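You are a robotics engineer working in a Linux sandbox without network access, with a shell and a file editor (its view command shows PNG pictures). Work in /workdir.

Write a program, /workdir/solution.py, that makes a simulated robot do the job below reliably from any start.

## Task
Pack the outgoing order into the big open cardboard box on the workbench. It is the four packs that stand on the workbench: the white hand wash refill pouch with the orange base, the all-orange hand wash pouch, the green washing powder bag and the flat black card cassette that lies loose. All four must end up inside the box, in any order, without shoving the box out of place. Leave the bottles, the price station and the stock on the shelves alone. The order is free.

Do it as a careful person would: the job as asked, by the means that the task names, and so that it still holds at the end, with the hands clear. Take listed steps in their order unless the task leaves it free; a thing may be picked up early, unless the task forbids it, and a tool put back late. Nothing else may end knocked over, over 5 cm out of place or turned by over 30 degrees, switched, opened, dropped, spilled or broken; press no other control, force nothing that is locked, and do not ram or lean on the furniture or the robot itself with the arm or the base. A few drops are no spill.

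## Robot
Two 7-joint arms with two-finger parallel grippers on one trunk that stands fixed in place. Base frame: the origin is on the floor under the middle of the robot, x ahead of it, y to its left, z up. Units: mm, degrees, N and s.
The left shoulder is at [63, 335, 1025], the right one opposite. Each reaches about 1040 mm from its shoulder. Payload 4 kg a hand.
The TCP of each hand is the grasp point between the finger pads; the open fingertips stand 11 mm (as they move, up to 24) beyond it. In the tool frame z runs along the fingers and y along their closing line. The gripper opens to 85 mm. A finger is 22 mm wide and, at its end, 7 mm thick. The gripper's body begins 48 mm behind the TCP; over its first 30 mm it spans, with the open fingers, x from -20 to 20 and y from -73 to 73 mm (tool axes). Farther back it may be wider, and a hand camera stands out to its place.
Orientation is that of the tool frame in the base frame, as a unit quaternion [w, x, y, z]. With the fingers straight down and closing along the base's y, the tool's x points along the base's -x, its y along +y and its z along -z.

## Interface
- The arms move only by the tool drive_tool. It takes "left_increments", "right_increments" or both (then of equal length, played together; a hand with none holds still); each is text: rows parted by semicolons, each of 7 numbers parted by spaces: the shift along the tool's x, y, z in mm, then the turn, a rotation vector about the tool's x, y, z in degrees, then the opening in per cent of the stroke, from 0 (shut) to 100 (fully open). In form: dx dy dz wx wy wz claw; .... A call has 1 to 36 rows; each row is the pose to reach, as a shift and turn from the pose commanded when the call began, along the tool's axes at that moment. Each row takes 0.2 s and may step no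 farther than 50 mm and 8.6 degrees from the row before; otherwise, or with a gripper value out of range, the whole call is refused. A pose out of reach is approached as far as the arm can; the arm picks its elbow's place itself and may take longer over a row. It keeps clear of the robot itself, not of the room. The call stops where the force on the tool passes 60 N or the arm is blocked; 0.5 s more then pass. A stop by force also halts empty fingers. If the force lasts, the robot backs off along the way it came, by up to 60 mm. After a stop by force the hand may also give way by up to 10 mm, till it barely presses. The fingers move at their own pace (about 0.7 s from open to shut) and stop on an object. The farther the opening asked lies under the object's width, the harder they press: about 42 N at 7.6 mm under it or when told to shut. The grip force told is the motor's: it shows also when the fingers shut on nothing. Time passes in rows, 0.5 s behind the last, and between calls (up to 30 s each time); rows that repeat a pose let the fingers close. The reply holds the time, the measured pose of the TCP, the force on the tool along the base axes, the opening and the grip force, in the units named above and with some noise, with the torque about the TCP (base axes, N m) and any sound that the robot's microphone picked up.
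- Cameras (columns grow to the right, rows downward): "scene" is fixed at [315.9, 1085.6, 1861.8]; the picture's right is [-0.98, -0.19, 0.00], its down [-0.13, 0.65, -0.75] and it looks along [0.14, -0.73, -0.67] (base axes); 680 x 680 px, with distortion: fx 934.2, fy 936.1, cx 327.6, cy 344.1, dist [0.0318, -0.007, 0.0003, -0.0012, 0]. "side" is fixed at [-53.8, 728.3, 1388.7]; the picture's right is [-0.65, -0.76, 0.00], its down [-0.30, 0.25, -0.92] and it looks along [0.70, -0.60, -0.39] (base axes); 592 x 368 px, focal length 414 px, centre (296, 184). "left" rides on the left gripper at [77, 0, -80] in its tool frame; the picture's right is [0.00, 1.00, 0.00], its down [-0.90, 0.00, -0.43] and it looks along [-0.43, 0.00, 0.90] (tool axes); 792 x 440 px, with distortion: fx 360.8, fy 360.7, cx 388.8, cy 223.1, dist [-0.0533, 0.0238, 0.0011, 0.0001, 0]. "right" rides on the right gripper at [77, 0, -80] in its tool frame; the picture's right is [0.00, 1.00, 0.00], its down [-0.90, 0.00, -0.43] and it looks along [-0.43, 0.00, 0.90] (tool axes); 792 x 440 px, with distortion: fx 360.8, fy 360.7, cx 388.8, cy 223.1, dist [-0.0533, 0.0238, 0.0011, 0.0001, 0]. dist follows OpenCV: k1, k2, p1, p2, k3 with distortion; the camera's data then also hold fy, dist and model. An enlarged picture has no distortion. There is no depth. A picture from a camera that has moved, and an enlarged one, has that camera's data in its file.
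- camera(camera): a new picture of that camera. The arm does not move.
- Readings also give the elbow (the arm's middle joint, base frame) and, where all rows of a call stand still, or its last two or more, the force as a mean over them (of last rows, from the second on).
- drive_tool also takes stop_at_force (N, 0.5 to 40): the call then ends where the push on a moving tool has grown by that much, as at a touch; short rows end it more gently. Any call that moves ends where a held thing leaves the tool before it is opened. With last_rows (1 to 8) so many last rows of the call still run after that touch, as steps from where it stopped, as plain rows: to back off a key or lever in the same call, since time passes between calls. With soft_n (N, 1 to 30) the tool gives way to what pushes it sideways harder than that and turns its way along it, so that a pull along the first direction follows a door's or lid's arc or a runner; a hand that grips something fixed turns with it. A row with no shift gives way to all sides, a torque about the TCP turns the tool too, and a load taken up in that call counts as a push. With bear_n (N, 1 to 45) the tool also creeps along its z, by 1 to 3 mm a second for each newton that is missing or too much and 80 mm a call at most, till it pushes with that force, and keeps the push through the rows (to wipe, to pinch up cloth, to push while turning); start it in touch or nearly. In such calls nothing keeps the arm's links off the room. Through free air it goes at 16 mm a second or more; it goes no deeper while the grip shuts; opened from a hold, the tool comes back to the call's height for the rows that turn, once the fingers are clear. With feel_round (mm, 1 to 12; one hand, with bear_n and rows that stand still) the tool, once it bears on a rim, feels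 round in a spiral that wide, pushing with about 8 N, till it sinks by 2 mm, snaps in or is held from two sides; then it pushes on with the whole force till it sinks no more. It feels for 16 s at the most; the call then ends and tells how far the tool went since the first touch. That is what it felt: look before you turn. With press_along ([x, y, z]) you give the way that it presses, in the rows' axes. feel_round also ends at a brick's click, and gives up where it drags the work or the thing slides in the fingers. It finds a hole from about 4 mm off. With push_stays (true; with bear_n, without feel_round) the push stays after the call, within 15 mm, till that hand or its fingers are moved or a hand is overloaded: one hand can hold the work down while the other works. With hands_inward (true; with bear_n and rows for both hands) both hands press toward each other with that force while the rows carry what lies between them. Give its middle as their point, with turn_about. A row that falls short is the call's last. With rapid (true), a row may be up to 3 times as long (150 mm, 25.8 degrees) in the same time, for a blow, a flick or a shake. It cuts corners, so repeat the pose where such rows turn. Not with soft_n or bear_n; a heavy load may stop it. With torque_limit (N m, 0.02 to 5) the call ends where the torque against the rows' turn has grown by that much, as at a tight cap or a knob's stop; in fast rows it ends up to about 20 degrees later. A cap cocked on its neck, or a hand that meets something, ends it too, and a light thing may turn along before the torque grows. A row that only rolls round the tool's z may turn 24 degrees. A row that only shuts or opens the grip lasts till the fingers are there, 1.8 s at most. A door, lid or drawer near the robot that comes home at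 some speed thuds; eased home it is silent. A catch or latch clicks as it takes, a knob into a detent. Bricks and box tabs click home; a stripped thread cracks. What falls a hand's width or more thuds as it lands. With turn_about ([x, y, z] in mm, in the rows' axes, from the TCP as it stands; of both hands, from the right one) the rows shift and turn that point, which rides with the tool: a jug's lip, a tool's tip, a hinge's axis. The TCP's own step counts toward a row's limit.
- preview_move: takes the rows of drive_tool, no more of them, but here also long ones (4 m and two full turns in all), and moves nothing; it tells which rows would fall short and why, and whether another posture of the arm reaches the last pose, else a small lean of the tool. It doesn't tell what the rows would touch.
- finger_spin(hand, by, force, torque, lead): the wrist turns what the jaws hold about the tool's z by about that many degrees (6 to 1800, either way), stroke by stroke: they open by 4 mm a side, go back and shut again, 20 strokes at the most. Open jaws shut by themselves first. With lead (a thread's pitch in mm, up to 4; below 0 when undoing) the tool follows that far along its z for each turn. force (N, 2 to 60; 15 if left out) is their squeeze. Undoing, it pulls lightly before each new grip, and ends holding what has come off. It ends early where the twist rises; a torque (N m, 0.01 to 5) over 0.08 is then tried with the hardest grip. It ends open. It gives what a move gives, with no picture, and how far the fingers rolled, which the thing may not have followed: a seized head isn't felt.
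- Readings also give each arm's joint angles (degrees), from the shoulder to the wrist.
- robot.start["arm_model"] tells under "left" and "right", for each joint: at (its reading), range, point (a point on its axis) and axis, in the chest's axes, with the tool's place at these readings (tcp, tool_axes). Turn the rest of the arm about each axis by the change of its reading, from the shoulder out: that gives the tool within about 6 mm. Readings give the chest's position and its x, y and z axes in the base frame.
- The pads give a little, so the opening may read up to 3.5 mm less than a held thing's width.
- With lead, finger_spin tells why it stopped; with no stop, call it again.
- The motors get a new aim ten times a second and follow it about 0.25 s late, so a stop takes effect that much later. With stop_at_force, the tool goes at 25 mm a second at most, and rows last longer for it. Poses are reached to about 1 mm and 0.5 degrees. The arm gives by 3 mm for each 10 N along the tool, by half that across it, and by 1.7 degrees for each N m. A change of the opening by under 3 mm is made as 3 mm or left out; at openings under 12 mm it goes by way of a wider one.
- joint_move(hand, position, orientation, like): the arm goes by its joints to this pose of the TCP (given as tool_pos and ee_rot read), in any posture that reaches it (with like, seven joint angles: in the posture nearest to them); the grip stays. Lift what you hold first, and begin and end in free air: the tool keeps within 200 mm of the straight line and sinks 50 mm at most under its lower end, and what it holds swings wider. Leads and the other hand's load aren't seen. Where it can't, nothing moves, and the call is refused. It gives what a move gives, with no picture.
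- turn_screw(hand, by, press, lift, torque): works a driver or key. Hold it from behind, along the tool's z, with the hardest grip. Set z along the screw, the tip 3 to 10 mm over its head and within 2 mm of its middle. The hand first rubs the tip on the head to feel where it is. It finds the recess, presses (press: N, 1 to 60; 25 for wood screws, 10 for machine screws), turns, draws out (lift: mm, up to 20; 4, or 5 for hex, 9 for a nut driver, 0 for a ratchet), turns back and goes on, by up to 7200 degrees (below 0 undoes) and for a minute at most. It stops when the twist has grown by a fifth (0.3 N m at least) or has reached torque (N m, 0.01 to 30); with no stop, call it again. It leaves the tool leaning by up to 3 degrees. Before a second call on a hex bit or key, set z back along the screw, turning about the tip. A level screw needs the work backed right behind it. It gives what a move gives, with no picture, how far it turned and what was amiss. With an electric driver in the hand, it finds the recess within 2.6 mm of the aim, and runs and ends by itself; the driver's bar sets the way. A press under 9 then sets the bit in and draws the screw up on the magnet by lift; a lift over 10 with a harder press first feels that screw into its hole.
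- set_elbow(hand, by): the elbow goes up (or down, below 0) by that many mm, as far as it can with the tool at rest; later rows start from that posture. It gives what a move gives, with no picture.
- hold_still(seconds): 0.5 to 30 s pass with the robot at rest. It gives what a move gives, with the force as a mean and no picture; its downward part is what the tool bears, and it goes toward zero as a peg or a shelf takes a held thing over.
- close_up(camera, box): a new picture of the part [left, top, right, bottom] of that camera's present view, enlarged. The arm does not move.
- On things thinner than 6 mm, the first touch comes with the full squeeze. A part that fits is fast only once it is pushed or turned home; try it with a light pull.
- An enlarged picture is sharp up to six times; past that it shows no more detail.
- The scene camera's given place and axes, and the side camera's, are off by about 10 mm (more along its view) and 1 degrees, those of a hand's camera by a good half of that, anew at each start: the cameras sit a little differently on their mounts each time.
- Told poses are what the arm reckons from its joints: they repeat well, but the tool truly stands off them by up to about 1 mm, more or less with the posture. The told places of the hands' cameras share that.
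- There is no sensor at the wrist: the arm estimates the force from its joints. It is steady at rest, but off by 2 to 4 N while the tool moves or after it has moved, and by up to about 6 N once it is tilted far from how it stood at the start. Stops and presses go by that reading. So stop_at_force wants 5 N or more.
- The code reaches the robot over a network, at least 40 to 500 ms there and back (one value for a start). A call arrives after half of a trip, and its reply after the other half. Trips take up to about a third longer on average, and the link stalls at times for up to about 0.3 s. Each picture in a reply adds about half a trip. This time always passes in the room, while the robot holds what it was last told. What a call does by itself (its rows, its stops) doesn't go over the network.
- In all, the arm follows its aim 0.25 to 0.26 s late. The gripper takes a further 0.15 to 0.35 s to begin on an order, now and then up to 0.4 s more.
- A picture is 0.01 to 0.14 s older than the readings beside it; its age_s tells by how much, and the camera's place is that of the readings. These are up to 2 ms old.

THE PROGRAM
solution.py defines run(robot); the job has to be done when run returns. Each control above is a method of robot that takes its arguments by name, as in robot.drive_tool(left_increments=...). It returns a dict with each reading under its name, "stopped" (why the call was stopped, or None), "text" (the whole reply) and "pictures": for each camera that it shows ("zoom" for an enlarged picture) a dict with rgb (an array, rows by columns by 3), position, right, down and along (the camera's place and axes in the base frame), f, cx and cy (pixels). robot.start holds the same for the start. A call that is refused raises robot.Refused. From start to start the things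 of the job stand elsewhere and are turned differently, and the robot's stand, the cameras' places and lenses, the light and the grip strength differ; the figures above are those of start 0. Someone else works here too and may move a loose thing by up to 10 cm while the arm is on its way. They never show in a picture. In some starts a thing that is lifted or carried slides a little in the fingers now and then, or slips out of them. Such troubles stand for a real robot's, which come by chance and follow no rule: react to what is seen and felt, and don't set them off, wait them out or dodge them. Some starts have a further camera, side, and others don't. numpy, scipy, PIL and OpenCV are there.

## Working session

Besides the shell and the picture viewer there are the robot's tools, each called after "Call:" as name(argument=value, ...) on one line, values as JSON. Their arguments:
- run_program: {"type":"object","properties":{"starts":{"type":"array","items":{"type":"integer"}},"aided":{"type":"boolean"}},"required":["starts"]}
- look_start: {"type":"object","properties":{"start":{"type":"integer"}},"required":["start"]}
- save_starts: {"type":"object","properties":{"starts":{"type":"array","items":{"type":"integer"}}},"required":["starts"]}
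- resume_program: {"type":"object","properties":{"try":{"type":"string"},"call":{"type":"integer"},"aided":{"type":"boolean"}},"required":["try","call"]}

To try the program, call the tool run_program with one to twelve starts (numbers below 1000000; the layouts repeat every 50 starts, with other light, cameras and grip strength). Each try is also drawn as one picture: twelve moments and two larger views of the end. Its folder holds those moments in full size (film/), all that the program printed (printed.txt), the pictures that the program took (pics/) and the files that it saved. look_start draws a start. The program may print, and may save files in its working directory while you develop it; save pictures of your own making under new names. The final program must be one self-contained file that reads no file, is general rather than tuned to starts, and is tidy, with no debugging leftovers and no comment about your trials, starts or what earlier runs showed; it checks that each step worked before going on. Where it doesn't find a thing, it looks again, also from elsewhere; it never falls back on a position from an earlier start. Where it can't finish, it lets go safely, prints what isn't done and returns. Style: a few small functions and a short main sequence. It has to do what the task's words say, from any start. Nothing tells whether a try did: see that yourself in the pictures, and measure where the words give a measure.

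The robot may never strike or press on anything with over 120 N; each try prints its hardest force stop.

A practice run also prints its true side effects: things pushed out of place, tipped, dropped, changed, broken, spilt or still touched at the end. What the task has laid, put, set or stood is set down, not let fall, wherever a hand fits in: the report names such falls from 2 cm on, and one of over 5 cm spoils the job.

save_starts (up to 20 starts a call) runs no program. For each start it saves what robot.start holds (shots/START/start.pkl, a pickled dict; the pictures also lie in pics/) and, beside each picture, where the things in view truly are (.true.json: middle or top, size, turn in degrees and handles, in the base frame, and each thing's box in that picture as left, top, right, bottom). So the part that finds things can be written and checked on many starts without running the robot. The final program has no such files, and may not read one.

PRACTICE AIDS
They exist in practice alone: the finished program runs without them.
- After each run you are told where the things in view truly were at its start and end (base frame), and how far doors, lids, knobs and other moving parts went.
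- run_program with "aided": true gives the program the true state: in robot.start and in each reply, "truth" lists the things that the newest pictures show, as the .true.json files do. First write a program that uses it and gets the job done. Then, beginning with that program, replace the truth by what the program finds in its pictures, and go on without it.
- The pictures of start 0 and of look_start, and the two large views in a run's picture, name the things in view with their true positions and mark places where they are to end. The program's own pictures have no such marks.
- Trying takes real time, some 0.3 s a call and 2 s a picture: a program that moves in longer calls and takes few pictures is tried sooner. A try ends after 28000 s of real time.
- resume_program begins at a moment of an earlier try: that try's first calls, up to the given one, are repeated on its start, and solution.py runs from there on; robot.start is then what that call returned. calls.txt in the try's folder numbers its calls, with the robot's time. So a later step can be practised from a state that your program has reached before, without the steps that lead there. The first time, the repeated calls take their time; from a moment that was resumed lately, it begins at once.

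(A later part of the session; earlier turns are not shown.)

```bash
cd /workdir/dev; cat p_geom.py p_see.py
```

```text
"""Packs the four packs on the workbench into the open box.

The hand cameras find the box and the packs by matching their outlines and colours. A planner gives each pack a
grasp and a place on the floor of the box. Each pack is looked at again, taken, set down by touch and looked for
in the box.

Units are mm, degrees and N. A thing's pose is (x, y, yaw). A tool pose is (x, y, z, azimuth, tilt, lean): with tilt
and lean 0 the fingers point down and close across the azimuth.
"""
from dataclasses import dataclass, replace
from functools import cached_property, partial

import cv2
import numpy as np
from scipy.optimize import least_squares
from scipy.spatial.transform import Rotation

BENCH, FLOOR, RIM, CLEAR = 760.0, 765.0, 1000.0, 1085.0  # heights: bench top, box floor, box rim, free travel
BENCH_MIDDLE, BENCH_SPAN = np.array([665, 0, 0]), np.array([335, 720, 96])
SURVEY = np.array([(500, 300, 1270, -80, 20, 28), (560, 170, 1340, -20, 45, 0), (690, 360, 1270, 0, 38, 0),
                   (500, 450, 1320, 10, 38, 0)])  # the left hand's outlooks over the bench; the last is its home
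SEEN, SEEN_INSIDE = .3, .42  # the least match that counts, on the bench and in the box
COLOURS = ("white", "green", "orange", "vivid", "black", "card")

SIDE = {"left": 1, "right": -1}
UPPER_ARM, FOREARM, WRIST = 420.8, 314.4, 309.5
CAMERA_PLACE, CAMERA_AIM = np.array([77, 0, -80]), np.array([-.34, 0, .94])
DEPTH = 47  # how far under its top seam a pouch is pinched
SPREAD = np.array([50, 16, 15, 30, 40, 10, 45, 35, 25, 15, 15, 12, 35, 15])  # search width for each figure of a plan
EASE = np.array([300, 1e9, 150, 100, 120, 60, 1e9, 1e9, 250, 150, 150, 100, 250, 60])  # how freely each may grow

UP = np.array([0, 0, 1.0, 0, 0, 0])
FLIP = Rotation.from_euler("x", 180, degrees=True)
RANDOM = np.random.default_rng(0)


@dataclass(eq=False)
class Thing:
    name: str
    size: tuple
    kg: float
    sure: float  # the match that two close views must reach
    leeway: float = 0  # room kept on either side of its base, which hangs askew and tips if a wall crowds it
    pose: np.ndarray = None
    plan: np.ndarray = None
    packed: bool = False
    seen: bool = False
    doubted: bool = False

    @property
    def soft(self):
        return self.size[2] > 100

    @property
    def gap(self):
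        return 55 if self.soft else 85

    @property
    def hand(self):
        return "left" if self.pose[1] > 0 else "right"


class Stuck(Exception):
    """The job cannot safely go on."""


# ---------------------------------------------------------------- geometry

def wrap(turn, period=360):
    return (turn + period / 2) % period - period / 2


def angle(sine, cosine):
    return np.degrees(np.arctan2(sine, cosine))


def heading(turn):
    return np.stack([np.cos(np.radians(turn)), np.sin(np.radians(turn))], -1)


def turned(points, turn):
    c, s = np.cos(np.radians(turn)), np.sin(np.radians(turn))
    x, y = points[..., 0], points[..., 1]
    return c * x - s * y, s * x + c * y


def placed(points, poses):
    x, y = turned(points, poses[..., 2:])
    return np.stack(np.broadcast_arrays(x + poses[..., :1], y + poses[..., 1:2], points[..., 2]), -1)


def inside(points, box, margin=0):
    u, v = turned(points[..., :2] - box.pose[:2], -box.pose[2])
    return (abs(u) < box.size[0] / 2 + margin) & (abs(v) < box.size[1] / 2 + margin)


def dot(a, b):
    return np.einsum("...i,...i", a, b)


def length(v):
    return np.sqrt(dot(v, v) + 1e-9)


def unit(v):
    return v / length(v)[..., None]


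def ramp(value, none, full):
    return np.clip((value - none) / (full - none), 0, 1)


def between(corners, steps):
    """Evenly spaced points on each leg of a chain, without its first corner."""
    share = np.linspace(0, 1, steps + 1)[1:, None]
    legs = corners[..., :-1, None, :] * (1 - share) + corners[..., 1:, None, :] * share
    return legs.reshape(*corners.shape[:-2], -1, corners.shape[-1])


def attitude(poses):
    return Rotation.from_euler("ZXY", poses[..., [3, 5, 4]] * [1, 1, -1], degrees=True) * FLIP


def tool_axes(poses):
    (ca, ct, cl), (sa, st, sl) = (np.moveaxis(f(np.radians(poses[..., 3:])), -1, 0) for f in (np.cos, np.sin))
    x = np.stack([ca * ct + sa * sl * st, sa * ct - ca * sl * st, cl * st], -1)
    y = np.stack([sa * cl, -ca * cl, -sl], -1)
    return np.stack([x, y, np.cross(x, y)], -2)


# ---------------------------------------------------------------- bodies

def shoulder(hand):
    return np.array([63, 334.5 * SIDE[hand], 1025])


def bearing(hand, point):
    d = point[..., :2] - shoulder(hand)[:2]
    return angle(d[..., 1], d[..., 0])


def posture(hand, poses):
    """The joint angles with the elbow up, and where elbow and wrist then are, from the shoulder."""
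    axes = tool_axes(poses)
    x, z = axes[..., 0, :], axes[..., 2, :]
    wrist = poses[..., :3] - WRIST * z - shoulder(hand)
    span, out = length(wrist), unit(wrist)
    across = unit(np.cross([0, 0, 1], out))
    along = np.minimum((UPPER_ARM ** 2 - FOREARM ** 2 + span ** 2) / (2 * span), UPPER_ARM)[..., None]
    elbow = out * along + np.cross(out, across) * np.sqrt(UPPER_ARM ** 2 - along ** 2)
    fore = unit(wrist - elbow)
    joints = [-SIDE[hand] * angle(out[..., 1], out[..., 0]),
              angle(dot(elbow, np.cross(across, [0, 0, 1])), elbow[..., 2]),
              0 * span,
              angle(length(np.cross(elbow, fore)), dot(elbow, fore)),
              SIDE[hand] * angle(dot(z, across), dot(z, np.cross(across, fore))),
              angle(length(np.cross(fore, z)), dot(fore, z)),
              SIDE[hand] * angle(dot(np.cross(fore, x), z), dot(fore, x))]
    return np.array(joints), elbow, wrist


def hand_spheres(gap):
    """Spheres (x, y, z, radius) round the gripper and its camera, in tool axes."""
    tip = 24 - 13 * (gap / 85) ** 3
    half = [(7, gap / 2 + 4, tip - 4, 5), (-7, gap / 2 + 4, tip - 4, 5), (0, gap / 2 + 3, tip - 24, 11),
            (0, gap / 2 + 14, tip - 52, 17), (0, 29 + .32 * gap, tip - 71, 18), (0, 44 + .14 * gap, tip - 90, 20),
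            (58, 27, -158, 28)]
    body = [(0, 0, -70, 22), (0, 0, -130, 45), (0, 0, -185, 40), (0, 0, -235, 40), (0, 0, -295, 48),
            (-43, 0, -102, 24), (81, 0, -102, 26)]
    return np.array(half + [(x, -y, z, r) for x, y, z, r in half] + body)


def arm_body(hand, poses, gap, kg=0):
    """Spheres round hand and forearm, and how much is to spare in reach, joint range and shoulder load."""
    (_, pitch, _, _, twist, bend, roll), elbow, wrist = posture(hand, poses)
    lever = 1.98 * elbow + 1.94 * wrist + (1.05 + kg) * (poses[..., :3] - shoulder(hand))
    spare = np.min([731 - length(wrist), length(wrist) - 300, 2 * (pitch + 5), 2 * (115 - bend), 2 * (bend - 8),
                    125 - abs(twist), 160 - abs(roll), 10 * (33.7 - 9.81e-3 * length(lever[..., :2]))], 0)
    spheres = hand_spheres(gap)
    forearm = (shoulder(hand) + wrist)[..., None, :] - unit(wrist - elbow)[..., None, :] * [[70], [150]]
    centres = np.concatenate([poses[..., None, :3] + spheres[:, :3] @ tool_axes(poses), forearm], -2)
    return centres, np.append(spheres[:, 3], [45, 45]), spare


def pack_spheres(pack):
    """Spheres (x, y, z, radius) that fill a pack as it stands on the bench."""
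    w, t, h = pack.size
    if not pack.soft:
        return np.array([(x * (w / 2 - 12), y * (t / 2 - 12), BENCH + h / 2, h / 2)
                         for x in (-1, 0, 1) for y in (-1, 1)])
    return np.array([(x * (w / 2 - 48), y * pack.leeway, BENCH + z, t / 2)
                     for x in (-1, 1) for y, z in ((-1, t / 2), (1, t / 2), (0, 85))]
                    + [(x * (w / 2 - 12), 0, BENCH + 12, 12) for x in (-1, 1)]
                    + [(x * (w / 2 - 10), 0, BENCH + h - z, 12) for x in (-1, 1) for z in (10, 65, 130)])


def sway(pack, poses):
    """Where a pouch hangs, from the tool point: its top bends round the fingertips as the hand leans."""
    return heading(poses[..., 3] + 90) * poses[..., 5:] * .57 * pack.soft


def pack_body(pack, grasps, poses):
    """The spheres of a held pack. A pouch follows most of the hand's tilt; a change of lean only kicks its base out."""
    spheres = pack_spheres(pack)
    follow = [1, 1, 1, 1, .8, 0] if pack.soft else 1
    start, end = (p[..., :3] + np.insert(sway(pack, p), 2, 0, -1) for p in (grasps, poses))
    held = (placed(spheres, pack.pose) - start[..., None, :]) @ tool_axes(grasps * follow).swapaxes(-1, -2)
    centres = end[..., None, :] + held @ tool_axes(poses * follow)
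    kick = heading(poses[..., 3] + 90) * np.tanh((poses - grasps)[..., 5:] / 5) * .6 * pack.soft
    centres[..., :2] += kick[..., None, :] * abs(spheres[:, 1:2])
    return centres, spheres[:, 3]


def blocks(thing):
    """A thing as an obstacle: upright blocks (half length, half width, top, wall thickness)."""
    w, t, h = thing.size
    if thing.name == "box":
        return [(w / 2 + 8, t / 2 + 8, RIM, 8), (w / 2 + 21, t / 2 + 21, RIM - 70, 21)]
    if thing.soft:
        return [(w / 2 - 22, t / 2 - 11 + thing.leeway * thing.packed, BENCH + .6 * h, 999),
                (w / 2 - 8, 3, FLOOR + h, 999)]
    return [(w / 2 + 6, t / 2 + 6, FLOOR + h, 999)]


def past_corner(a, b):
    return np.sqrt(np.maximum(a, 0) ** 2 + np.maximum(b, 0) ** 2) + np.minimum(np.maximum(a, b), 0)


def clearance(centres, radii, things):
    """The least distance from a set of spheres to the things."""
    centres = np.float32(centres)
    least = np.full_like(centres[..., 2], 999)
    for thing in things:
        u, v = np.abs(turned(centres[..., :2] - np.float32(thing.pose[:2]), -np.float32(thing.pose[2])))
        for half_x, half_y, top, wall in blocks(thing):
            beside = past_corner(u - half_x, v - half_y)
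            least = np.minimum(least, past_corner(np.maximum(beside, -beside - wall), centres[..., 2] - top))
    return (least - radii).min(-1)


# ---------------------------------------------------------------- seeing

class Camera:
    """A hand camera, with the error of its mount and the look of the bench in its colours."""

    def __init__(self):
        self.offset, self.wood = np.zeros(6), np.zeros(3)


class View:
    """A picture without distortion; `free` marks what the fingers do not hide."""

    def __init__(self, picture, camera):
        self.camera = camera
        self.position = np.array(picture["position"])
        self.axes = np.array([picture[k] for k in ("right", "down", "along")])
        self.lens = np.array([[picture["f"], 0, picture["cx"]], [0, picture["fy"], picture["cy"]], [0, 0, 1]])
        self.rgb = cv2.undistort(picture["rgb"], self.lens, np.array(picture["dist"]))
        v, u = np.indices(self.rgb.shape[:2])
        x, y = (u - picture["cx"]) / picture["f"], (v - picture["cy"]) / picture["fy"] - .2
        fingers = (y > 0) & (abs(x) > .31 + .3 * y) & (abs(x) < .47 + 1.25 * y)
        self.free = cv2.erode(np.uint8(self.rgb.any(2) & ~fingers), np.ones((9, 9)), borderValue=0)
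        r, g, b = cv2.split(np.log(cv2.GaussianBlur(np.float32(self.rgb), (0, 0), 1) + 6))
        self.tones = cv2.merge([r - b, g - (r + b) / 2, (r + g + b) / 3])

    def mount(self, offset):
        turn = Rotation.from_rotvec(offset[3:], degrees=True).as_matrix()
        return self.position + offset[:3] @ self.axes, turn.T @ self.axes

    def project(self, points):
        position, axes = self.mount(self.camera.offset)
        seen = np.float32(points - position) @ np.float32(self.lens @ axes).T
        return seen[..., :2] / np.maximum(seen[..., 2:], 1)

    def index(self, pixels):
        row, column = (np.clip(pixels[..., 1 - k] + .5, 0, self.free.shape[k] - 1).astype(int) for k in (0, 1))
        return row * self.free.shape[1] + column

    def shows(self, thing, box):
        """The pixels in which a thing can appear: those in the box's mouth if it is packed, else the others."""
        if thing is box:
            return self.free.ravel()
        position, axes = self.mount(self.camera.offset)
        v, u = np.indices(self.free.shape)
        rays = np.dstack([u, v, np.ones_like(u)]) @ np.linalg.inv(self.lens).T @ axes
        depth = (position[2] - RIM) / np.maximum(-rays[..., 2:], 1e-3)
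        mouth = inside(position + depth * rays, box) & (position[2] > RIM)
        return (self.free * (mouth == thing.packed)).ravel()

    @cached_property
    def evidence(self):
        """Pixel by pixel, blurred and sharp: the colours that the things have, then the edges by their direction."""
        warm, green, light = np.moveaxis(self.tones - self.camera.wood, -1, 0)
        cool = ramp(warm, -.06, -.14) * ramp(warm, -.7, -.5)
        colours = {"white": cool * ramp(green, .02, -.01) * ramp(light, -1.2, -.7),
                   "green": np.maximum(cool * ramp(green, .01, .04), ramp(warm, .35, .15) * ramp(green, .05, .1)),
                   "orange": ramp(warm, .1, .35),
                   "vivid": ramp(warm, .55, .9),
                   "black": ramp(warm, -.05, -.2) * ramp(light - cv2.GaussianBlur(light, (0, 0), 12), 0, -.2),
                   "card": ramp(warm, -.2, -.08) * ramp(warm, .7, .4)}
        dx, dy = (cv2.Sobel(self.tones * np.float32([1, 2, 1.5]), -1, *order) / 8 for order in ((1, 0), (0, 1)))
        power = cv2.GaussianBlur((dx * dx + dy * dy).sum(2), (0, 0), 5) + .02 ** 2
        edges = [(dy * dy - dx * dx).sum(2) / power, -2 * (dx * dy).sum(2) / power]
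        maps = np.float32(np.dstack([colours[name] for name in COLOURS] + edges) * self.free[..., None])
        return [np.float16(m).reshape(-1, maps.shape[2]) for m in (cv2.GaussianBlur(maps, (0, 0), 4), maps)]


def shared_points(views):
    """For each point that two views share: the numbers of the views, and its ray in each."""
    sift, rays, marks = cv2.SIFT_create(2500, contrastThreshold=.02), [], []
    for view in views:
        points, described = sift.detectAndCompute(view.rgb, view.free)
        rays.append(unit(np.array([(*point.pt, 1) for point in points]) @ np.linalg.inv(view.lens).T))
        marks.append(described)
    return np.array([(i, j, *rays[i][best.queryIdx], *rays[j][best.trainIdx])
                     for j in range(len(views)) for i in range(j)
                     for best, second in cv2.BFMatcher().knnMatch(marks[i], marks[j], k=2)
                     if best.distance < .75 * second.distance])


def meet(mounts, pairs):
    """By how many pixels each pair of rays misses, how high over the bench they meet, and whether that is of use."""
    positions, axes = (np.array(part) for part in zip(*mounts))
    i, j = pairs[:, :2].T.astype(int)
    a, b = (pairs[:, None, 2:5] @ axes[i])[:, 0], (pairs[:, None, 5:] @ axes[j])[:, 0]
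    base, normal = positions[j] - positions[i], np.cross(a, b)
    depths = np.array([dot(np.cross(base, ray), normal) / (dot(normal, normal) + 1e-9) for ray in (b, a)])
    miss = 360 * dot(base, unit(normal)) / (np.hypot(*depths) + 1e-9)
    return miss, positions[i, 2] + a[:, 2] * depths[0] - BENCH, (depths.min(0) > 180) & (dot(normal, normal) > .01)


def bench_tone(views):
    bench = np.mgrid[480:900:10, -450:450:10, BENCH:BENCH + 1].reshape(3, -1).T
    spots = [(view, view.index(view.project(bench))) for view in views]
    tones = np.vstack([view.tones.reshape(-1, 3)[at[view.free.flat[at] > 0]] for view, at in spots])
    return np.median(tones[tones[:, 2] > np.median(tones[:, 2])], 0)


def calibrate(views, cameras):
    """Finds how the hand cameras sit on their mounts, and what colour each gives the bench."""
    def mounts(offsets):
        return [view.mount(offsets.reshape(-1, 6)[cameras.index(view.camera)]) for view in views]

    def errors(offsets):
        miss, height, _ = meet(mounts(offsets), pairs)
        return np.r_[miss, height[on_bench] / 5, offsets / spread]

    spread = np.tile([5, 5, 5, .5, .5, .5], len(cameras))
    offsets, on_bench, pairs = 0 * spread, [], shared_points(views)
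    miss, _, usable = meet(mounts(offsets), pairs)
    pairs = pairs[usable & (abs(miss) < 10)]
    for scale in (3, 1, .5):
        offsets = least_squares(errors, offsets, loss="cauchy", f_scale=scale, x_scale=spread).x
        on_bench = abs(meet(mounts(offsets), pairs)[1]) < 10
    for camera, offset in zip(cameras, offsets.reshape(-1, 6)):
        camera.offset = offset
        camera.wood = bench_tone([view for view in views if view.camera is camera])


def ring(half_x, half_y, z, steps):
    corners = np.array([(half_x * x, half_y * y, z) for x, y in ((1, 1), (-1, 1), (-1, -1), (1, -1), (1, 1))])
    return np.vstack([corners[0], between(corners, steps)])


def outline(thing):
    """Chains of points along a thing's edges, and spots on and round it by the colours that they may show."""
    w, t, h = thing.size
    top = FLOOR + h if thing.packed else BENCH + h
    if thing.name == "box":
        rims = [ring(w / 2 + out, t / 2 + out, RIM, 6) for out in (-1, 3, 7)]
        return rims, {"card": rims[1][1::2]}
    if not thing.soft:
        label = ring(45.5, 25, top, 4)
        return [label], {"black": ring(w / 2 - 6, t / 2 - 6, top, 2)[1:], "white": ring(33, 8, top, 2)[1:]}
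    side = np.array([(w / 2 - inset, 0, top - down)
                     for down, inset in ((0, 0), (20, 1), (40, 3), (60, 6), (85, 9), (110, 12))])
    seam, brand, middle = ([(x * (w / 2 - 9 - down / 10), 0, top - down) for x in (-1, -.33, .33, 1)]
                           for down in (7, 35, 110))
    base = [(x, y * (t / 2 - 8), top - h + 20) for x in (-20, 20) for y in (-1, 1)]
    orange = "vivid" if thing.packed else "orange"
    spots = {"green": {"green": seam + brand + base, "green white": middle},
             "orange": {orange: middle + base, f"{orange} white": seam + brand},
             "white": {"white": seam, f"white {orange}": brand + middle, orange: base}}[thing.name]
    if not thing.packed:
        spots["card"] = ring(w / 2 + 15, t / 2 + 35, BENCH, 2)[1:]
    return [np.linspace(side[0], side[0] * [-1, 1, 1], 13), side, side * [-1, 1, 1]], spots


def matcher(thing, views, box):
    """A function that tells how well the views agree with the thing standing at given poses."""
    chains, spots = outline(thing)
    points = np.vstack([*chains, *spots.values()])
    ends = np.cumsum([len(chain) for chain in chains])
    starts = np.setdiff1d(np.arange(ends[-1]), ends - 1)
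    kinds = [kind for kind in spots for _ in spots[kind]]
    wanted = np.float32([[colour in kind for colour in COLOURS] for kind in kinds])
    groups = np.float32([[(kind == group) / len(spots[group]) for group in spots] for kind in kinds])
    masks = [view.shows(thing, box) for view in views]

    def match(poses, sharp):
        world = placed(points, poses)
        edges, colours, edges_seen, colours_seen = 0, 0, .15 * len(views), .15 * len(views)
        for view, mask in zip(views, masks):
            pixels, maps = view.project(world), view.evidence[sharp]
            step = pixels[:, starts + 1] - pixels[:, starts]
            dx, dy = step[..., 0], step[..., 1]
            edge, spot = view.index(pixels[:, starts] + step / 2), view.index(pixels[:, ends[-1]:])
            along = (maps[edge, -2] * (dx * dx - dy * dy) + maps[edge, -1] * 2 * dx * dy) / (dx * dx + dy * dy + 4)
            edges += (2 * np.tanh(along / 2) * mask[edge]).mean(1)
            edges_seen += mask[edge].mean(1)
            colours += dot(maps[spot, :-2], wanted) * mask[spot] @ groups
            colours_seen += mask[spot] @ groups
        return (edges / edges_seen + .3) * (colours / colours_seen + .05).prod(1) ** (1 / len(spots))

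    return match


def locate(thing, views, box, others, near, span):
    """The pose within a span of a given one that fits the views best, and how well it does."""
    match, span = matcher(thing, views, box), np.array(span)
    grid = (12, 12, 6 if thing is box else 12)
    steps = [np.linspace(-half, half, int(half / step) * 2 + 3) for half, step in zip(span, grid)]
    poses = near + np.stack(np.meshgrid(*steps), -1).reshape(-1, 3)
    feet = placed(np.array([(x * (thing.size[0] / 2 - 30), 0, BENCH) for x in (-1, 0, 1)]), poses)
    free = (clearance(feet, 0, others) > 20) & (abs(poses - BENCH_MIDDLE) <= BENCH_SPAN)[:, :2].all(1)
    poses = poses[free if thing is box else free & (inside(poses, box) == thing.packed)]
    if not len(poses):
        return near, 0
    scores = np.concatenate([match(part, 0) for part in np.array_split(poses, len(poses) // 4000 + 1)])
    for count, spread in ((500, 5), (250, 4), (100, 3), (40, 2), (20, 1.5), (10, 1), (5, .5)):
        shifts = spread * np.vstack([np.zeros(3), RANDOM.standard_normal((5000 // count, 3))])
        guesses = np.clip(poses[np.argsort(-scores)[:count], None] + shifts, near - span, near + span)
        scores = match(guesses.reshape(-1, 3), 1).reshape(len(guesses), -1)
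        poses, scores = guesses[np.arange(len(guesses)), scores.argmax(1)], scores.max(1)
    return poses[scores.argmax()], scores.max()
```

```bash
cd /workdir/dev; cat p_plan.py p_arm.py
```

```text
# ---------------------------------------------------------------- planning

def minimise(cost, guess, spread, rounds=12, count=120):
    """A random search that narrows round its best samples."""
    mean, spread = np.array(guess, float), np.array(spread, float)
    best, least = mean, np.inf
    for _ in range(rounds):
        samples = np.vstack([best, mean + spread * RANDOM.standard_normal((count, len(mean)))])
        costs = cost(samples)
        elite = samples[np.argsort(costs)[:count // 8]]
        best, least = elite[0], costs.min()
        mean, spread = elite.mean(0), .35 * spread + .7 * elite.std(0)
    return best, least


def short(value, wish, need):
    """A cost: 0 for a value that is as wished, 1 for one that just does, and steeply more below that."""
    return (np.clip(wish - value, 0, wish - need) / (wish - need)) ** 2 + np.maximum(need - value, 0)


def at_level(pack, grasps, poses, level):
    """The poses moved up or down until the held pack's underside is at a level."""
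    centres, radii = pack_body(pack, grasps, poses)
    return poses + UP * (level - (centres[..., 2] - radii).min(-1))[:, None]


def eased(pack, poses, back, incline):
    """The poses drawn back toward the shoulder and inclined outward, which saves reach."""
    out, none = bearing(pack.hand, poses), 0 * back
    moved = poses + np.c_[-back[:, None] * heading(out), none, none, incline[:, None] * heading(out - poses[:, 3])]
    moved[:, :2] += sway(pack, poses) - sway(pack, moved)
    return moved


def transfer(pack, box, plans):
    """The tool's way: hover, grasp, lifted, high, over the box, nearly down, as low as the hand fits, the floor."""
    face, tilt, lean, along, back, incline, u, v, turn, pitch, lean_in, drop, back_in, incline_in = plans.T
    out = bearing(pack.hand, pack.pose)
    azimuth, tilt = out + face + wrap(pack.pose[2] - out - face, 180), np.clip(tilt, -15, 45)
    cos, sin = heading(tilt).T
    depth = np.minimum(DEPTH, 52 * cos - 20 * abs(sin)) if pack.soft else 6 + 0 * cos
    at = pack.pose[:2] + heading(azimuth) * np.clip(along, -42, 42)[:, None] * (not pack.soft)
    grasp = np.c_[at, BENCH + pack.size[2] - depth, azimuth, tilt, lean * heading(out - azimuth)[:, 1] * pack.soft]
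    spot = box.pose[:2] + np.c_[turned(np.c_[u, v], box.pose[2])]
    down = np.c_[spot, 0 * u, bearing(pack.hand, spot) + turn, tilt + pitch, lean_in * heading(-turn)[:, 1] * pack.soft]
    for pose in (grasp, down):
        pose[:, :2] -= sway(pack, pose)
    floor = at_level(pack, grasp, down, FLOOR)
    down = floor + np.maximum(drop, 0)[:, None] * UP
    high = at_level(pack, grasp, eased(pack, grasp, back, incline), RIM + 30)
    over = at_level(pack, grasp, eased(pack, down, back_in, incline_in), RIM + 30)
    lifted = eased(pack, grasp, back, 0 * back) + 40 * UP
    return np.stack([grasp + 85 * UP, grasp, lifted, high, over, down + 40 * UP, down, floor], 1)


def trouble(pack, box, others, reserved, plans):
    """What each plan costs: too little reach or room, a poor grip, a pouch held askew, a gap under the pack."""
    way, things = transfer(pack, box, plans), [box, *others]
    poses = np.concatenate([way[:, :3], between(way[:, 2:4], 3), way[:, 3:5].mean(1, keepdims=True),
                            way[:, 4:5], between(way[:, 4:6], 3), way[:, 6:7]], 1)
    centres, radii, spare = arm_body(pack.hand, poses, pack.gap, pack.kg * (np.arange(12) > 1)[:, None])
    body, sizes = pack_body(pack, way[:, 1:2], np.concatenate([poses[:, 1:-1], way[:, 7:]], 1))
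    room, middle = clearance(body, sizes, things), body[:, -1].mean(1)
    taking = room[:, :5].min(1) + np.maximum(15 - room[:, 0], 0)
    putting = np.minimum(room[:, 6:].min(1), clearance(body[:, -1], sizes, reserved))
    outside = np.abs(turned(middle[:, :2] - box.pose[:2], -box.pose[2])).T - np.array(box.size[:2]) / 2 + 45
    fall = middle[:, 2] - pack_spheres(pack)[:, 2].mean() - (FLOOR - BENCH) + way[:, 6, 2] - way[:, 7, 2]
    shallow = way[:, 1, 2] + DEPTH - BENCH - pack.size[2]
    swing = abs(poses[..., 4] - poses[:, :1, 4]).max(1)
    hanging = (pack.kg * shallow / 9) ** 2 + short(-swing, 0, -15) + ((way[:, [1, 6], 5] / [35, 11]) ** 2).sum(1)
    awkward = short(-abs(poses[..., 5]).max(1), -25, -45) + ((plans[:, 1] - 15) / 45) ** 2
    return (short(spare.min(1), 15, 0) + 4 * np.maximum(-spare.min(1), 0)
            + short(clearance(centres, radii, things).min(1), 28, 8) + short(taking, 25, 8) + short(putting, 28, 10)
            + 5 * np.maximum(outside.max(1), 0) + short(-fall, 0, -42) + fall / 20
            + hanging * pack.soft + awkward + ((plans / EASE) ** 2).sum(1))


def as_packed(pack, box):
    """The pack as it will stand at the end of its plan."""
    way = transfer(pack, box, pack.plan[None])[0]
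    return replace(pack, pose=np.r_[pack_body(pack, way[1], way[6])[0].mean(0)[:2], way[6, 3]], packed=True)


def plan_one(pack, box, others, corner):
    """Plans one pack's way toward a corner of the box; tells its cost."""
    def cost(plans):
        return trouble(pack, box, others, [], plans) - plans[:, 6:8] @ corner / 150

    turns = wrap(box.pose[2] - bearing(pack.hand, box.pose) + np.array([0, 90]), 180)
    guesses = [[0, 20, 5, 0, 20, 5, *corner * [80, 50], turn, 0, 0, 0, 10, 10] for turn in turns]
    if not pack.soft:
        guesses.append([0, -10, 0, 42, 0, 0, 0, 0, 0, 65, 0, 0, 10, 5])
    rough, _ = min((minimise(cost, guess, SPREAD, 9) for guess in guesses), key=lambda found: found[1])
    pack.plan, _ = minimise(cost, rough, SPREAD / 4)
    return trouble(pack, box, others, [], pack.plan[None])[0]


def draft(todo, packed, box, shuffle):
    """Gives each pack a corner of the box, and an order in which none is in another's way.

    The heavy bag stands least firmly, so it goes in last where it can."""
    corners = np.array([(1, 1), (1, -1), (-1, 1), (-1, -1)])
    x, y = turned(corners * box.size[:2], box.pose[2])
    corners = corners[RANDOM.permutation(4) if shuffle else np.lexsort([-x, y < np.median(y)])]
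    for pack in packed[:4 - len(todo)]:
        corners = np.delete(corners, np.argmax(corners @ turned(pack.pose[:2] - box.pose[:2], -box.pose[2])), 0)
    todo = sorted(todo, key=lambda pack: (pack.soft, pack.hand, -pack.pose[0]))
    corner, order = dict(zip(todo, corners)), []
    todo.sort(key=lambda pack: pack.kg)
    while todo:
        for pack in todo + todo[:1]:
            others = packed + [as_packed(p, box) for p in order] + [p for p in todo if p is not pack]
            if plan_one(pack, box, others, corner[pack]) < 10:
                break
        todo.remove(pack)
        order.append(pack)
    return order


def polish(order, packed, box):
    """Improves each plan in turn, leaving room for those that follow; tells the worst cost."""
    costs = []
    for k, pack in enumerate(order):
        spots = [as_packed(p, box) for p in order]
        others = packed + spots[:k] + order[k + 1:]
        pack.plan, cost = minimise(partial(trouble, pack, box, others, spots[k + 1:]), pack.plan, SPREAD / 4)
        costs.append(cost)
    return max(costs)


def schedule(todo, packed, box):
    """The packs in the order to take them, each with its plan."""
    best, least = todo, np.inf
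    for attempt in range(10):
        order = [replace(pack) for pack in todo]
        if attempt or any(pack.plan is None for pack in order):
            order = draft(order, packed, box, attempt > 0)
        worst = polish(order, packed, box)
        if worst > 3:
            worst = polish(order, packed, box)
        if worst < least:
            best, least = order, worst
        if least < 3.5 + .4 * attempt:
            break
    return best


def viewpoint(hand, target, eye, things):
    """A pose that brings the hand's camera close to the eye point, looking at the target."""
    def cost(poses):
        centres, radii, spare = arm_body(hand, poses, 85)
        axes = tool_axes(poses)
        camera = poses[:, :3] + CAMERA_PLACE @ axes
        aim = unit(target - camera) - CAMERA_AIM @ axes
        return (short(spare, 20, 5) + short(clearance(centres, radii, things), 60, 40)
                + np.maximum(CLEAR - poses[:, 2], 0) + (length(camera - eye) / 50) ** 2 + (length(aim) / .15) ** 2
                + ((poses[:, 3] - bearing(hand, poses)) / 40) ** 2 + (poses[:, 5] / 25) ** 2)

    out = bearing(hand, target)
    guess = [*eye[:2] - 50 * heading(out), eye[2] - 100, out, 30, 0]
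    return minimise(cost, guess, [60, 60, 40, 20, 15, 15], 16, 160)[0]


# ---------------------------------------------------------------- moving

def aloft(pose):
    return pose + max(CLEAR - pose[2], 0) * UP


class Arm:
    """One arm. Its moves tell whether they arrived."""

    def __init__(self, robot, hand):
        self.robot, self.hand, self.reply, self.gap = robot, hand, robot.start, 85
        self.camera = Camera()
        self.mirror = np.array([1, SIDE[hand], 1, SIDE[hand], 1, SIDE[hand]])

    def read(self, name):
        return np.array(self.reply[f"{self.hand}_{name}"], float)

    @property
    def pose(self):
        at, turn = self.read("tool_pos"), Rotation.from_quat(np.roll(self.read("ee_rot"), -1)) * FLIP
        azimuth, lean, tilt = turn.as_euler("ZXY", degrees=True)
        rolled = bearing(self.hand, at) - SIDE[self.hand] * self.read("joint angles")[6]
        return np.array([*at, rolled + wrap(azimuth - rolled), -tilt, lean])

    def drive(self, poses, **options):
        for first in range(0, len(poses), 36):
            part, here = poses[first:first + 36], self.pose
            back = attitude(here).inv()
            rows = np.c_[back.apply(part[:, :3] - here[:3]), (back * attitude(part)).as_rotvec(degrees=True)]
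            text = "; ".join(" ".join(f"{v:.2f}" for v in (*row, self.gap / .85)) for row in rows)
            try:
                self.reply = self.robot.drive_tool(**{f"{self.hand}_increments": text}, **options)
            except self.robot.Refused:
                return False
            if self.reply["stopped"] or length(self.pose[:3] - part[-1, :3]) > 12:
                return False
        return True

    def move(self, *corners, step=36.0, **options):
        """Goes straight from corner to corner, with a gentle start and stop."""
        way = np.vstack([self.pose, *corners])
        legs = np.diff(way, axis=0)
        marks = np.r_[0, np.cumsum(np.maximum(length(legs[:, :3]) / step, abs(legs[:, 3:]).sum(1) / 7.5))]
        at = np.linspace(0, marks[-1], int(marks[-1]) + 2)
        at = np.convolve(np.r_[0, 0, at, at[-1], at[-1]], np.ones(3) / 3, "valid")[1:]
        return self.drive(np.stack([np.interp(at, marks, part) for part in way.T], 1), **options)

    def rise(self):
        if self.pose[2] < CLEAR - 10:
            self.move(aloft(self.pose))

    def travel(self, pose):
        """Goes to a pose in free air by the joints, which also brings the elbow back up."""
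        self.rise()
        try:
            self.reply = self.robot.joint_move(hand=self.hand, position=pose[:3].tolist(),
                                               orientation=np.roll(attitude(pose).as_quat(), 1).tolist(),
                                               like=posture(self.hand, pose)[0].tolist())
        except self.robot.Refused:
            self.move(pose)

    def settle(self, pose, force):
        """Goes down to a pose unless something is in the way; a stop that leaves the load as it was is passed."""
        load = self.load()
        for _ in range(6):
            height = self.pose[2]
            if self.move(pose, step=8, stop_at_force=force):
                return True
            if load - self.load() > force - 2 or height - self.pose[2] < 4 or self.read("width") < .6:
                break
        return False

    def drags(self, pose, limit):
        """Moves to a pose and tells whether the hand then bears more than the limit."""
        self.move(pose, step=8)
        if self.reply["stopped"]:
            return True
        self.reply = self.robot.hold_still(seconds=.6)
        return self.load() > limit

    def grip(self, gap):
        self.gap = gap
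        self.drive(self.pose[None])

    def holds(self, pack):
        low, high = (.6, 25) if pack.soft else (pack.size[1] - 6, pack.size[1] + 4)
        return low < self.read("width") < high

    def load(self):
        return -self.read("force")[2]

    def look(self):
        return View(self.robot.camera(camera=self.hand)["pictures"][self.hand], self.camera)
```

```bash
cd /workdir/dev; cat p_main.py; cat devlog.py; cat sm.py
```

```text
# ---------------------------------------------------------------- the job

class Job:
    def __init__(self, robot):
        self.arms = {hand: Arm(robot, hand) for hand in SIDE}
        self.box = Thing("box", (362, 271, 240), 0, .5)
        self.packs = [Thing("cassette", (114, 74, 30), .2, 1), Thing("green", (160, 78, 220), 1.05, .68, 22),
                      Thing("orange", (135, 74, 225), .75, .68), Thing("white", (125, 72, 225), .75, .55)]
        self.busy, self.blocked, self.refuted = None, [], []

    def known(self, but=None):
        return [thing for thing in (self.box, *self.packs) if thing.pose is not None and thing is not but]

    def way(self, pack):
        return transfer(pack, self.box, pack.plan[None])[0]

    def use(self, hand):
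        """Sends the other arm home, so that only one is over the bench."""
        if self.busy and self.busy.hand != hand:
            self.busy.travel(SURVEY[-1] * self.busy.mirror)
        self.busy = self.arms.get(hand)
        return self.busy

    def tour(self, stray):
        """Views of the whole bench, from the outlooks or from places beside them."""
        views = []
        for hand in sorted(SIDE, key=lambda hand: self.arms[hand] is not self.busy):
            arm = self.use(hand)
            for pose in SURVEY:
                arm.travel(pose * arm.mirror + stray * RANDOM.uniform(-1, 1, 6) * [40, 50, 20, 20, 6, 12])
                views.append(arm.look())
        return views

    def look_round(self, arm, target, aside, above):
        """Two views of a point, from above and from either side."""
        views = []
        for side in (1, -1):
            arm.travel(viewpoint(arm.hand, target, target + np.r_[side * aside, above], self.known()))
            views.append(arm.look())
        return views

    def find(self, views):
        """Places the box and the packs that are not where they were; the surest match claims its spot first."""
        pose, score = locate(self.box, views, self.box, [], BENCH_MIDDLE, BENCH_SPAN * [1, .5, 1])
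        if score > self.box.sure:
            self.box.pose = pose
        for pack in self.known(self.box):
            if not pack.packed and locate(pack, views, self.box, [], pack.pose, (12, 12, 12))[1] < SEEN:
                pack.pose = None
        missing, fits = [pack for pack in self.packs if pack.pose is None], {}
        while missing and self.box.pose is not None:
            for pack in missing:
                if pack not in fits or any(length(fits[pack][0][:2] - p.pose[:2]) < 110 for p in self.known(self.box)):
                    fits[pack] = locate(pack, views, self.box, self.known() + self.refuted, BENCH_MIDDLE, BENCH_SPAN)
            pack = max(missing, key=lambda pack: fits[pack][1])
            pack.seen = fits[pack][1] > SEEN
            pack.pose = fits[pack][0] if pack.seen else None
            missing.remove(pack)
        self.refuted = []

    def survey(self, pictures):
        views = [View(pictures[hand], arm.camera) for hand, arm in self.arms.items()] + self.tour(False)
        calibrate(views, [arm.camera for arm in self.arms.values()])
        self.find(views)

    def spot(self, thing, views, span=(120, 120, 96)):
        """Finds a thing near where it was thought to be; tells how far off that was."""
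        others = [] if thing is self.box else self.known(thing)
        pose, score = locate(thing, views, self.box, others, thing.pose, span)
        if score < thing.sure * (len(views) + 1) / 3:
            return np.inf
        shift = np.r_[pose[:2] - thing.pose[:2], wrap(pose[2] - thing.pose[2], 180)]
        thing.pose = thing.pose + shift
        return length(shift * [1, 1, 2])

    def inspect(self, arm, pack):
        """Looks at a pack from close by, then from farther off; tells how far it is from where it was thought."""
        top = np.r_[pack.pose[:2], BENCH + pack.size[2] - 30]
        for aside, above in ((110, 240), (170, 360)) if pack.soft else ((50, 450), (120, 450)):
            shift = self.spot(pack, self.look_round(arm, top, aside * heading(pack.pose[2] + 90), above))
            if shift < np.inf:
                return shift
        self.refuted.append(replace(pack))
        pack.pose, pack.seen = None, False
        return np.inf

    def still_there(self, arm, pack):
        """A last look between the fingers. It shows little, so it turns the hand back only once in a row."""
        if not pack.soft:
            self.spot(pack, [arm.look()], (12, 12, 12))
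            arm.move(self.way(pack)[1] + 26 * UP, step=12, stop_at_force=10)
        _, score = locate(pack, [arm.look()], self.box, [], pack.pose, (7, 7, 7))
        pack.doubted = score < 2 / 3 * pack.sure and not pack.doubted
        return not pack.doubted

    def take(self, arm, pack):
        """Grips a pack, unless it has been moved since it was planned or something meets the fingers."""
        if self.inspect(arm, pack) > 20:
            return False
        hover, _, _, high = self.way(pack)[:4]
        arm.travel(aloft(high))
        arm.gap = pack.gap
        if not (arm.move(high, hover, step=6, stop_at_force=12) and self.still_there(arm, pack)):
            return False
        grasp = self.way(pack)[1]
        arm.move(grasp, step=6, stop_at_force=9)
        if arm.pose[2] > grasp[2] + 4:
            return False
        arm.grip(0)
        return arm.holds(pack)

    def lower(self, arm, pack, near, floor):
        """Goes down until something bears the pack; tells the load that the hand felt while it hung.

        A pouch creeps in the fingers, so it goes briskly where all that stands below has been seen."""
        hanging, brisk = arm.load(), pack.soft and all(other.seen for other in self.packs)
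        if arm.move(near, step=20) if brisk else arm.settle(near, 9):
            hanging = max(hanging - 1.5, (hanging + arm.load()) / 2)
            arm.settle(floor - 8 * UP, max(6, 7.5 * pack.kg))
        return hanging

    def strip(self, arm, pack, here, attempt):
        """Frees a pad from clinging film: rocks the open hand, pushes past the film and pinches it anew."""
        rocks = arm.pose + RANDOM.uniform(-1, 1, (30, 6)) * [0, 0, 0, 10, 15, 0]
        centres, radii, spare = arm_body(arm.hand, rocks, pack.gap)
        rocks = rocks[(spare > 0) & (clearance(centres, radii, self.known(pack)) > 5)]
        arm.move(*rocks[:attempt % 4], here, step=8, stop_at_force=20)
        arm.move(here - 16 * UP, step=6, stop_at_force=15)
        arm.move(here, step=6)
        arm.grip(0 if attempt % 2 else 75)
        arm.grip(pack.gap)

    def let_go(self, arm, pack, hanging, way_out):
        """Opens and draws the fingers off, feeling step by step that the pack stays behind."""
        here = arm.pose
        way = np.array([here] + [pose for pose in way_out if pose[2] > here[2]])
        steps = np.array([np.interp(here[2] + np.arange(15, 90, 15), way[:, 2], part) for part in way.T]).T
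        arm.grip(pack.gap)
        for attempt in range(20):
            if not pack.soft or not any(arm.drags(step, hanging - 3 + attempt / 5) for step in steps):
                arm.move(*way[way[:, 2] > arm.pose[2] + 1])
                return
            self.strip(arm, pack, here, attempt)
        raise Stuck(f"the {pack.name} pack clings to a finger")

    def carry(self, arm, pack):
        """Sets the pack down in the box, or back on the bench if the way is blocked; one that slips out is lost."""
        hover, grasp, lifted, high, over, near, down, floor = self.way(pack)
        risen = arm.move(lifted, high, step=28)
        if risen and arm.holds(pack) and arm.move(over, step=28) and arm.holds(pack):
            hanging = self.lower(arm, pack, near, floor)
            if arm.pose[2] < down[2] + (62 if pack.soft else 25):
                self.let_go(arm, pack, hanging, (near, over))
                pack.pose, pack.packed = as_packed(pack, self.box).pose, True
                return
            if arm.holds(pack):
                self.blocked.append(replace(as_packed(pack, self.box), size=(70, 60, 200)))
                arm.move(over, step=28)
        if risen and arm.holds(pack):
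            arm.move(high, step=28)
        pack.seen = False
        if arm.holds(pack):
            self.let_go(arm, pack, self.lower(arm, pack, lifted, grasp), (hover, high))
        else:
            pack.pose = None

    def find_inside(self, pack, views):
        """Finds a pack in the box. A weaker match will do where it is expected."""
        others = [thing for thing in self.known(pack) if thing.packed or thing is self.box]
        pose, score = locate(replace(pack, packed=True), views, self.box, others, self.box.pose, (200, 200, 96))
        expected = pack.packed and length(pose[:2] - pack.pose[:2]) < 45
        pack.seen = score > (SEEN if expected else SEEN_INSIDE)
        if pack.seen:
            pack.pose, pack.packed = pose, True
        elif pack.packed and not inside(pack.pose, self.box):
            pack.packed = False

    def review(self, arm, last):
        """Looks into the box, to learn where it stands now and where the packs stand in it; again if one is hidden."""
        wanted = [pack for pack in self.packs if pack.packed or pack is last]
        for aside in np.array([(0, 70 * SIDE[arm.hand]), (70, 0)]):
            views = self.look_round(arm, np.r_[self.box.pose[:2], RIM - 60], aside, 420)
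            self.spot(self.box, views)
            for pack in wanted:
                self.find_inside(pack, views)
            wanted = [pack for pack in wanted if not pack.seen]
            if not wanted:
                return

    def pack_next(self, todo):
        """Plans the packs that are left and deals with the first; tells whether it was gripped."""
        order = schedule(todo, [pack for pack in self.packs if pack.packed] + self.blocked, self.box)
        self.packs = order + [pack for pack in self.packs if pack not in todo]
        pack, arm = order[0], self.use(order[0].hand)
        taken = self.take(arm, pack)
        if taken:
            self.carry(arm, pack)
        arm.grip(pack.gap)
        arm.rise()
        arm.grip(85)
        if pack.packed or taken and pack.pose is None and inside(arm.pose, self.box, 100):
            self.review(arm, pack)
        return taken

    def work(self):
        """Packs what is known and searches anew for what is not, until all is in the box or nothing helps."""
        searches = 0
        for _ in range(24):
            if len(self.known()) < 5 and searches < 4:
                searches += 1
                self.find(self.tour(True))
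            todo = [pack for pack in self.known(self.box) if not pack.packed]
            if todo and self.pack_next(todo):
                searches = 0
            elif not todo and (len(self.known()) == 5 or searches == 4):
                return

    def report(self):
        for pack in self.packs:
            if not pack.packed:
                print(f"Not done: the {pack.name} pack is not in the box.")
            elif not pack.seen:
                print(f"The {pack.name} pack was set down in the box, but could not be made out there.")


def run(robot):
    job = Job(robot)
    try:
        job.survey(robot.start["pictures"])
        job.work()
        job.use(None)
    except Stuck as reason:
        print("Stopped:", reason)
    job.report()


import pickle, time, builtins, traceback
np.set_printoptions(precision=1, suppress=True, linewidth=200)
NAMES={'cassette':'card cassette','white':'hand wash refill pouch','orange':'sandal hand wash pouch','green':'washing powder bag','box':'open cardboard box'}
TRUTH={}; STATE={'n':0,'tag':'','t':0}
def log(*a):
    with open('log.txt','a') as f: builtins.print(*a,file=f)
def print(*a): log('PRINT',*a); builtins.print(*a)
def _look(self):
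    r=self.robot.camera(camera=self.hand)
    for t in r.get('truth') or []: TRUTH[t['name']]=t
    p=dict(r['pictures'][self.hand]); p['rgb']=cv2.imencode('.png',p['rgb'])[1]; STATE['n']+=1
    import sys; tag=sys._getframe(1).f_code.co_name
    if tag=='look_round': tag=sys._getframe(2).f_code.co_name
    pickle.dump({'pic':p,'pose':self.pose,'hand':self.hand,'gap':self.gap,'truth':dict(TRUTH),'cam':(self.camera.offset,self.camera.wood),
                 'things':[(t.name,t.pose,t.packed) for t in (STATE['job'].box,*STATE['job'].packs)]},open(f"v{STATE['n']:03d}_{tag}.pkl",'wb'))
    return View(r['pictures'][self.hand],self.camera)
Arm.look=_look
_locate=locate
def locate(thing,views,*a,**k):
    p,s=_locate(thing,views,*a,**k); t=TRUTH.get(NAMES[thing.name]); e=''
    if t and p is not None: e=f"err {np.array([*turned(p[:2]-t['centre'][:2],-p[2]),wrap(p[2]-t.get('yaw',np.nan),180)])} z{t['centre'][2]:.0f}"
    log(f"  loc v{STATE['n']} {thing.name}{' IN' if thing.packed else ''} n={len(views)} {p} s={s:.2f} was {thing.pose} {e}"); return p,s
locate=locate
def swivel(a):
    p=a.pose; reach=p[:3]-WRIST*tool_axes(p)[2]-shoulder(a.hand); out=unit(reach); ac=unit(np.cross([0,0,1],out)); e=a.read('elbow')-shoulder(a.hand)
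    return np.degrees(np.arctan2(e@ac,e@np.cross(out,ac)))
_drive=Arm.drive
def _d(self,poses,**o):
    ok=_drive(self,poses,**o); import sys; fr=sys._getframe(1)
    while fr.f_code.co_name in('move','grip','settle','drags','<lambda>','<genexpr>','drive','_m','_g'): fr=fr.f_back
    f=fr.f_code.co_name.replace('strip','let_go')
    err=self.pose-poses[-1]; x=''
    for t in self.reply.get('truth') or []: TRUTH[t['name']]=t
    if f in('carry','lower','let_go') and STATE.get('pack') and TRUTH:
        c=np.array(TRUTH[NAMES[STATE['pack']]]['centre']); b=TRUTH[NAMES['box']]
        cu=turned(np.array(TRUTH[NAMES[STATE['pack']]].get('corners',[c]))-self.pose[:3],-self.pose[3])[0]
        x=f" ext={cu.min():.0f}:{cu.max():.0f} uvz={np.r_[turned(c[:2]-self.pose[:2],-self.pose[3]),c[2]-self.pose[2]].round().astype(int)} box={b['centre'][:2]}{b.get('yaw')}"
    if 1:
        log(f"    {f} t={self.reply['time_s']:.0f} {self.hand[0]} {self.pose} err={err[:3]}{'' if np.abs(err[3:]).max()<2 else err[3:]} F={self.read('force')} w={self.read('width')} j={self.read('joint angles').round().astype(int)} sw={swivel(self):.0f}{x} {'' if ok else 'STOP '+(self.reply['stopped'] or '           short')[11:70]}")
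    return ok
Arm.drive=_d
_travel=Arm.travel
def _t(self,pose):
    _travel(self,pose); err=self.pose-pose
    log(f"    travel t={self.reply['time_s']:.0f} {self.hand[0]} {self.pose} err={err[:3]} j={self.read('joint angles').round().astype(int)} sw={swivel(self):.0f} {'STOP '+self.reply['stopped'] if self.reply['stopped'] else ''}")
Arm.travel=_t
_schedule=schedule
def schedule(*a):
    t=time.process_time(); o=_schedule(*a); sp=[as_packed(p,a[2]) for p in o]; c=max(trouble(p,a[2],a[1]+sp[:k]+o[k+1:],[],p.plan[None])[0] for k,p in enumerate(o))
    log(f'PLAN {c:.1f} {time.process_time()-t:.0f}s',[p.name for p in o],o[0].plan.round()); return o
for _n in ('take','carry','let_go','tour'):
    def _w(f,n):
        def g(self,*a,**k):
            if n!='tour': STATE['pack']=a[1].name
            r=f(self,*a,**k)
            if n=='take' and r: log('WAY',*[w.round().astype(int) for w in self.way(a[1])[[1,4,6,7]]],'gf',a[0].read('gripper_force'))
            if n!='tour': log(f'{n.upper()} {a[1].name} -> {r if n!="carry" else a[1].packed}')
            else: log('TOUR')
            return r
        return g
    setattr(Job,_n,_w(getattr(Job,_n),_n))
_init=Job.__init__
def _i(self,robot):
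    _init(self,robot); STATE['job']=self
    for t in robot.start.get('truth') or []: TRUTH[t['name']]=t
    pickle.dump({h:robot.start['pictures'][h]|{'rgb':cv2.imencode('.png',robot.start['pictures'][h]['rgb'])[1]} for h in SIDE},open('v000_start.pkl','wb'))
Job.__init__=_i
_run=run
def run(robot):
    try: _run(robot)
    except Exception: log('CRASH',traceback.format_exc())
    log('END',[(p.name,p.pose) for p in STATE['job'].known()])
import sys,re,glob
import numpy as np
def nums(s): return np.array(re.findall(r'-?\d+\.?\d*|nan',s),float)
for run in sys.argv[1:]:
  for d in sorted(glob.glob(f'/workdir/runs/{run}*'),key=lambda d:(d.split('_')[0],int(d.split('start')[1]))):
    nlg=0; out=[]; maxsw=0; ins={}
    for l in open(d+'/log.txt'):
        l=l.rstrip()
        m=re.search(r'sw=(-?\d+)',l)
        if m: maxsw=max(maxsw,abs(float(m[1])))
        if l.startswith('  loc'):
            m=re.match(r'  loc v(\d+) (\w+)( IN)? n=(\d+) (\[[^\]]*\]) s=(\S+) was (None|\[[^\]]*\]) ?(err (\[[^\]]*\]))?',l)
            e=nums(m[9]) if m[9] else np.zeros(3); n=int(m[4]); s=float(m[6]); big=np.nanmax(np.abs(e))
            if m[3]: ins.setdefault(m[2][0],[]).append(f'{s:.1f}/{np.hypot(*e[:2]):.0f}')
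            elif n<3 and m[2]!='box': out.append(f'{m[2][0].upper() if n==2 else m[2][0]}{s:.1f}'+(f'!v{m[1]}{e.round().tolist()}' if big>6 else ''))
            elif n>2 and (s<.5 or big>9) and not (m[2] in('white','orange') and big>60 and s>.4): out.append(f'S:{m[2]}{s:.2f}{e.round().tolist()}')
            elif n==2 and big>7: out.append(f'box{s:.1f}{e.round().tolist()}')
        elif l.startswith('PLAN'):
            c=float(l.split()[1]); 
            if c>4: out.append('P'+'/'.join(l.split()[1:3]))
        elif l.startswith(('TAKE','LOWER','LET_GO','CARRY')):
            if l.endswith('False'): out.append(l.replace(' -> False','✗'))
            elif l.startswith('CARRY'): out.append('✓')
            elif l.startswith('LET_GO'):
                if nlg>7: out.append(f'SNAG{nlg}')
                nlg=0
        elif l.lstrip().startswith('let_go'): nlg+=1
        elif l.startswith('TOUR'): out.append('T')
        elif l.startswith(('PRINT','CRASH','Trace','  File','Value','Type','Index','Attr')): out.append(l[:150])
        elif 'STOP' in l and not l.lstrip().startswith(('lower',)):
            out.append('STOP@'+l.split()[0]+l.split()[1]+('(slip)' if 'held' in l or 'left the' in l else ''))
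        elif l.lstrip().startswith(('carry','take','travel','rise')):
            e=nums(re.search(r'err=(\[[^\]]*\])',l)[1])
            if np.abs(e).max()>5: out.append('short@'+l.split()[0]+l.split()[1]+str(e.round().tolist()))
    print(d.split('/')[-1],' '.join(out),f'sw{maxsw:.0f}',' '.join(k+':'+','.join(v) for k,v in ins.items()))
```

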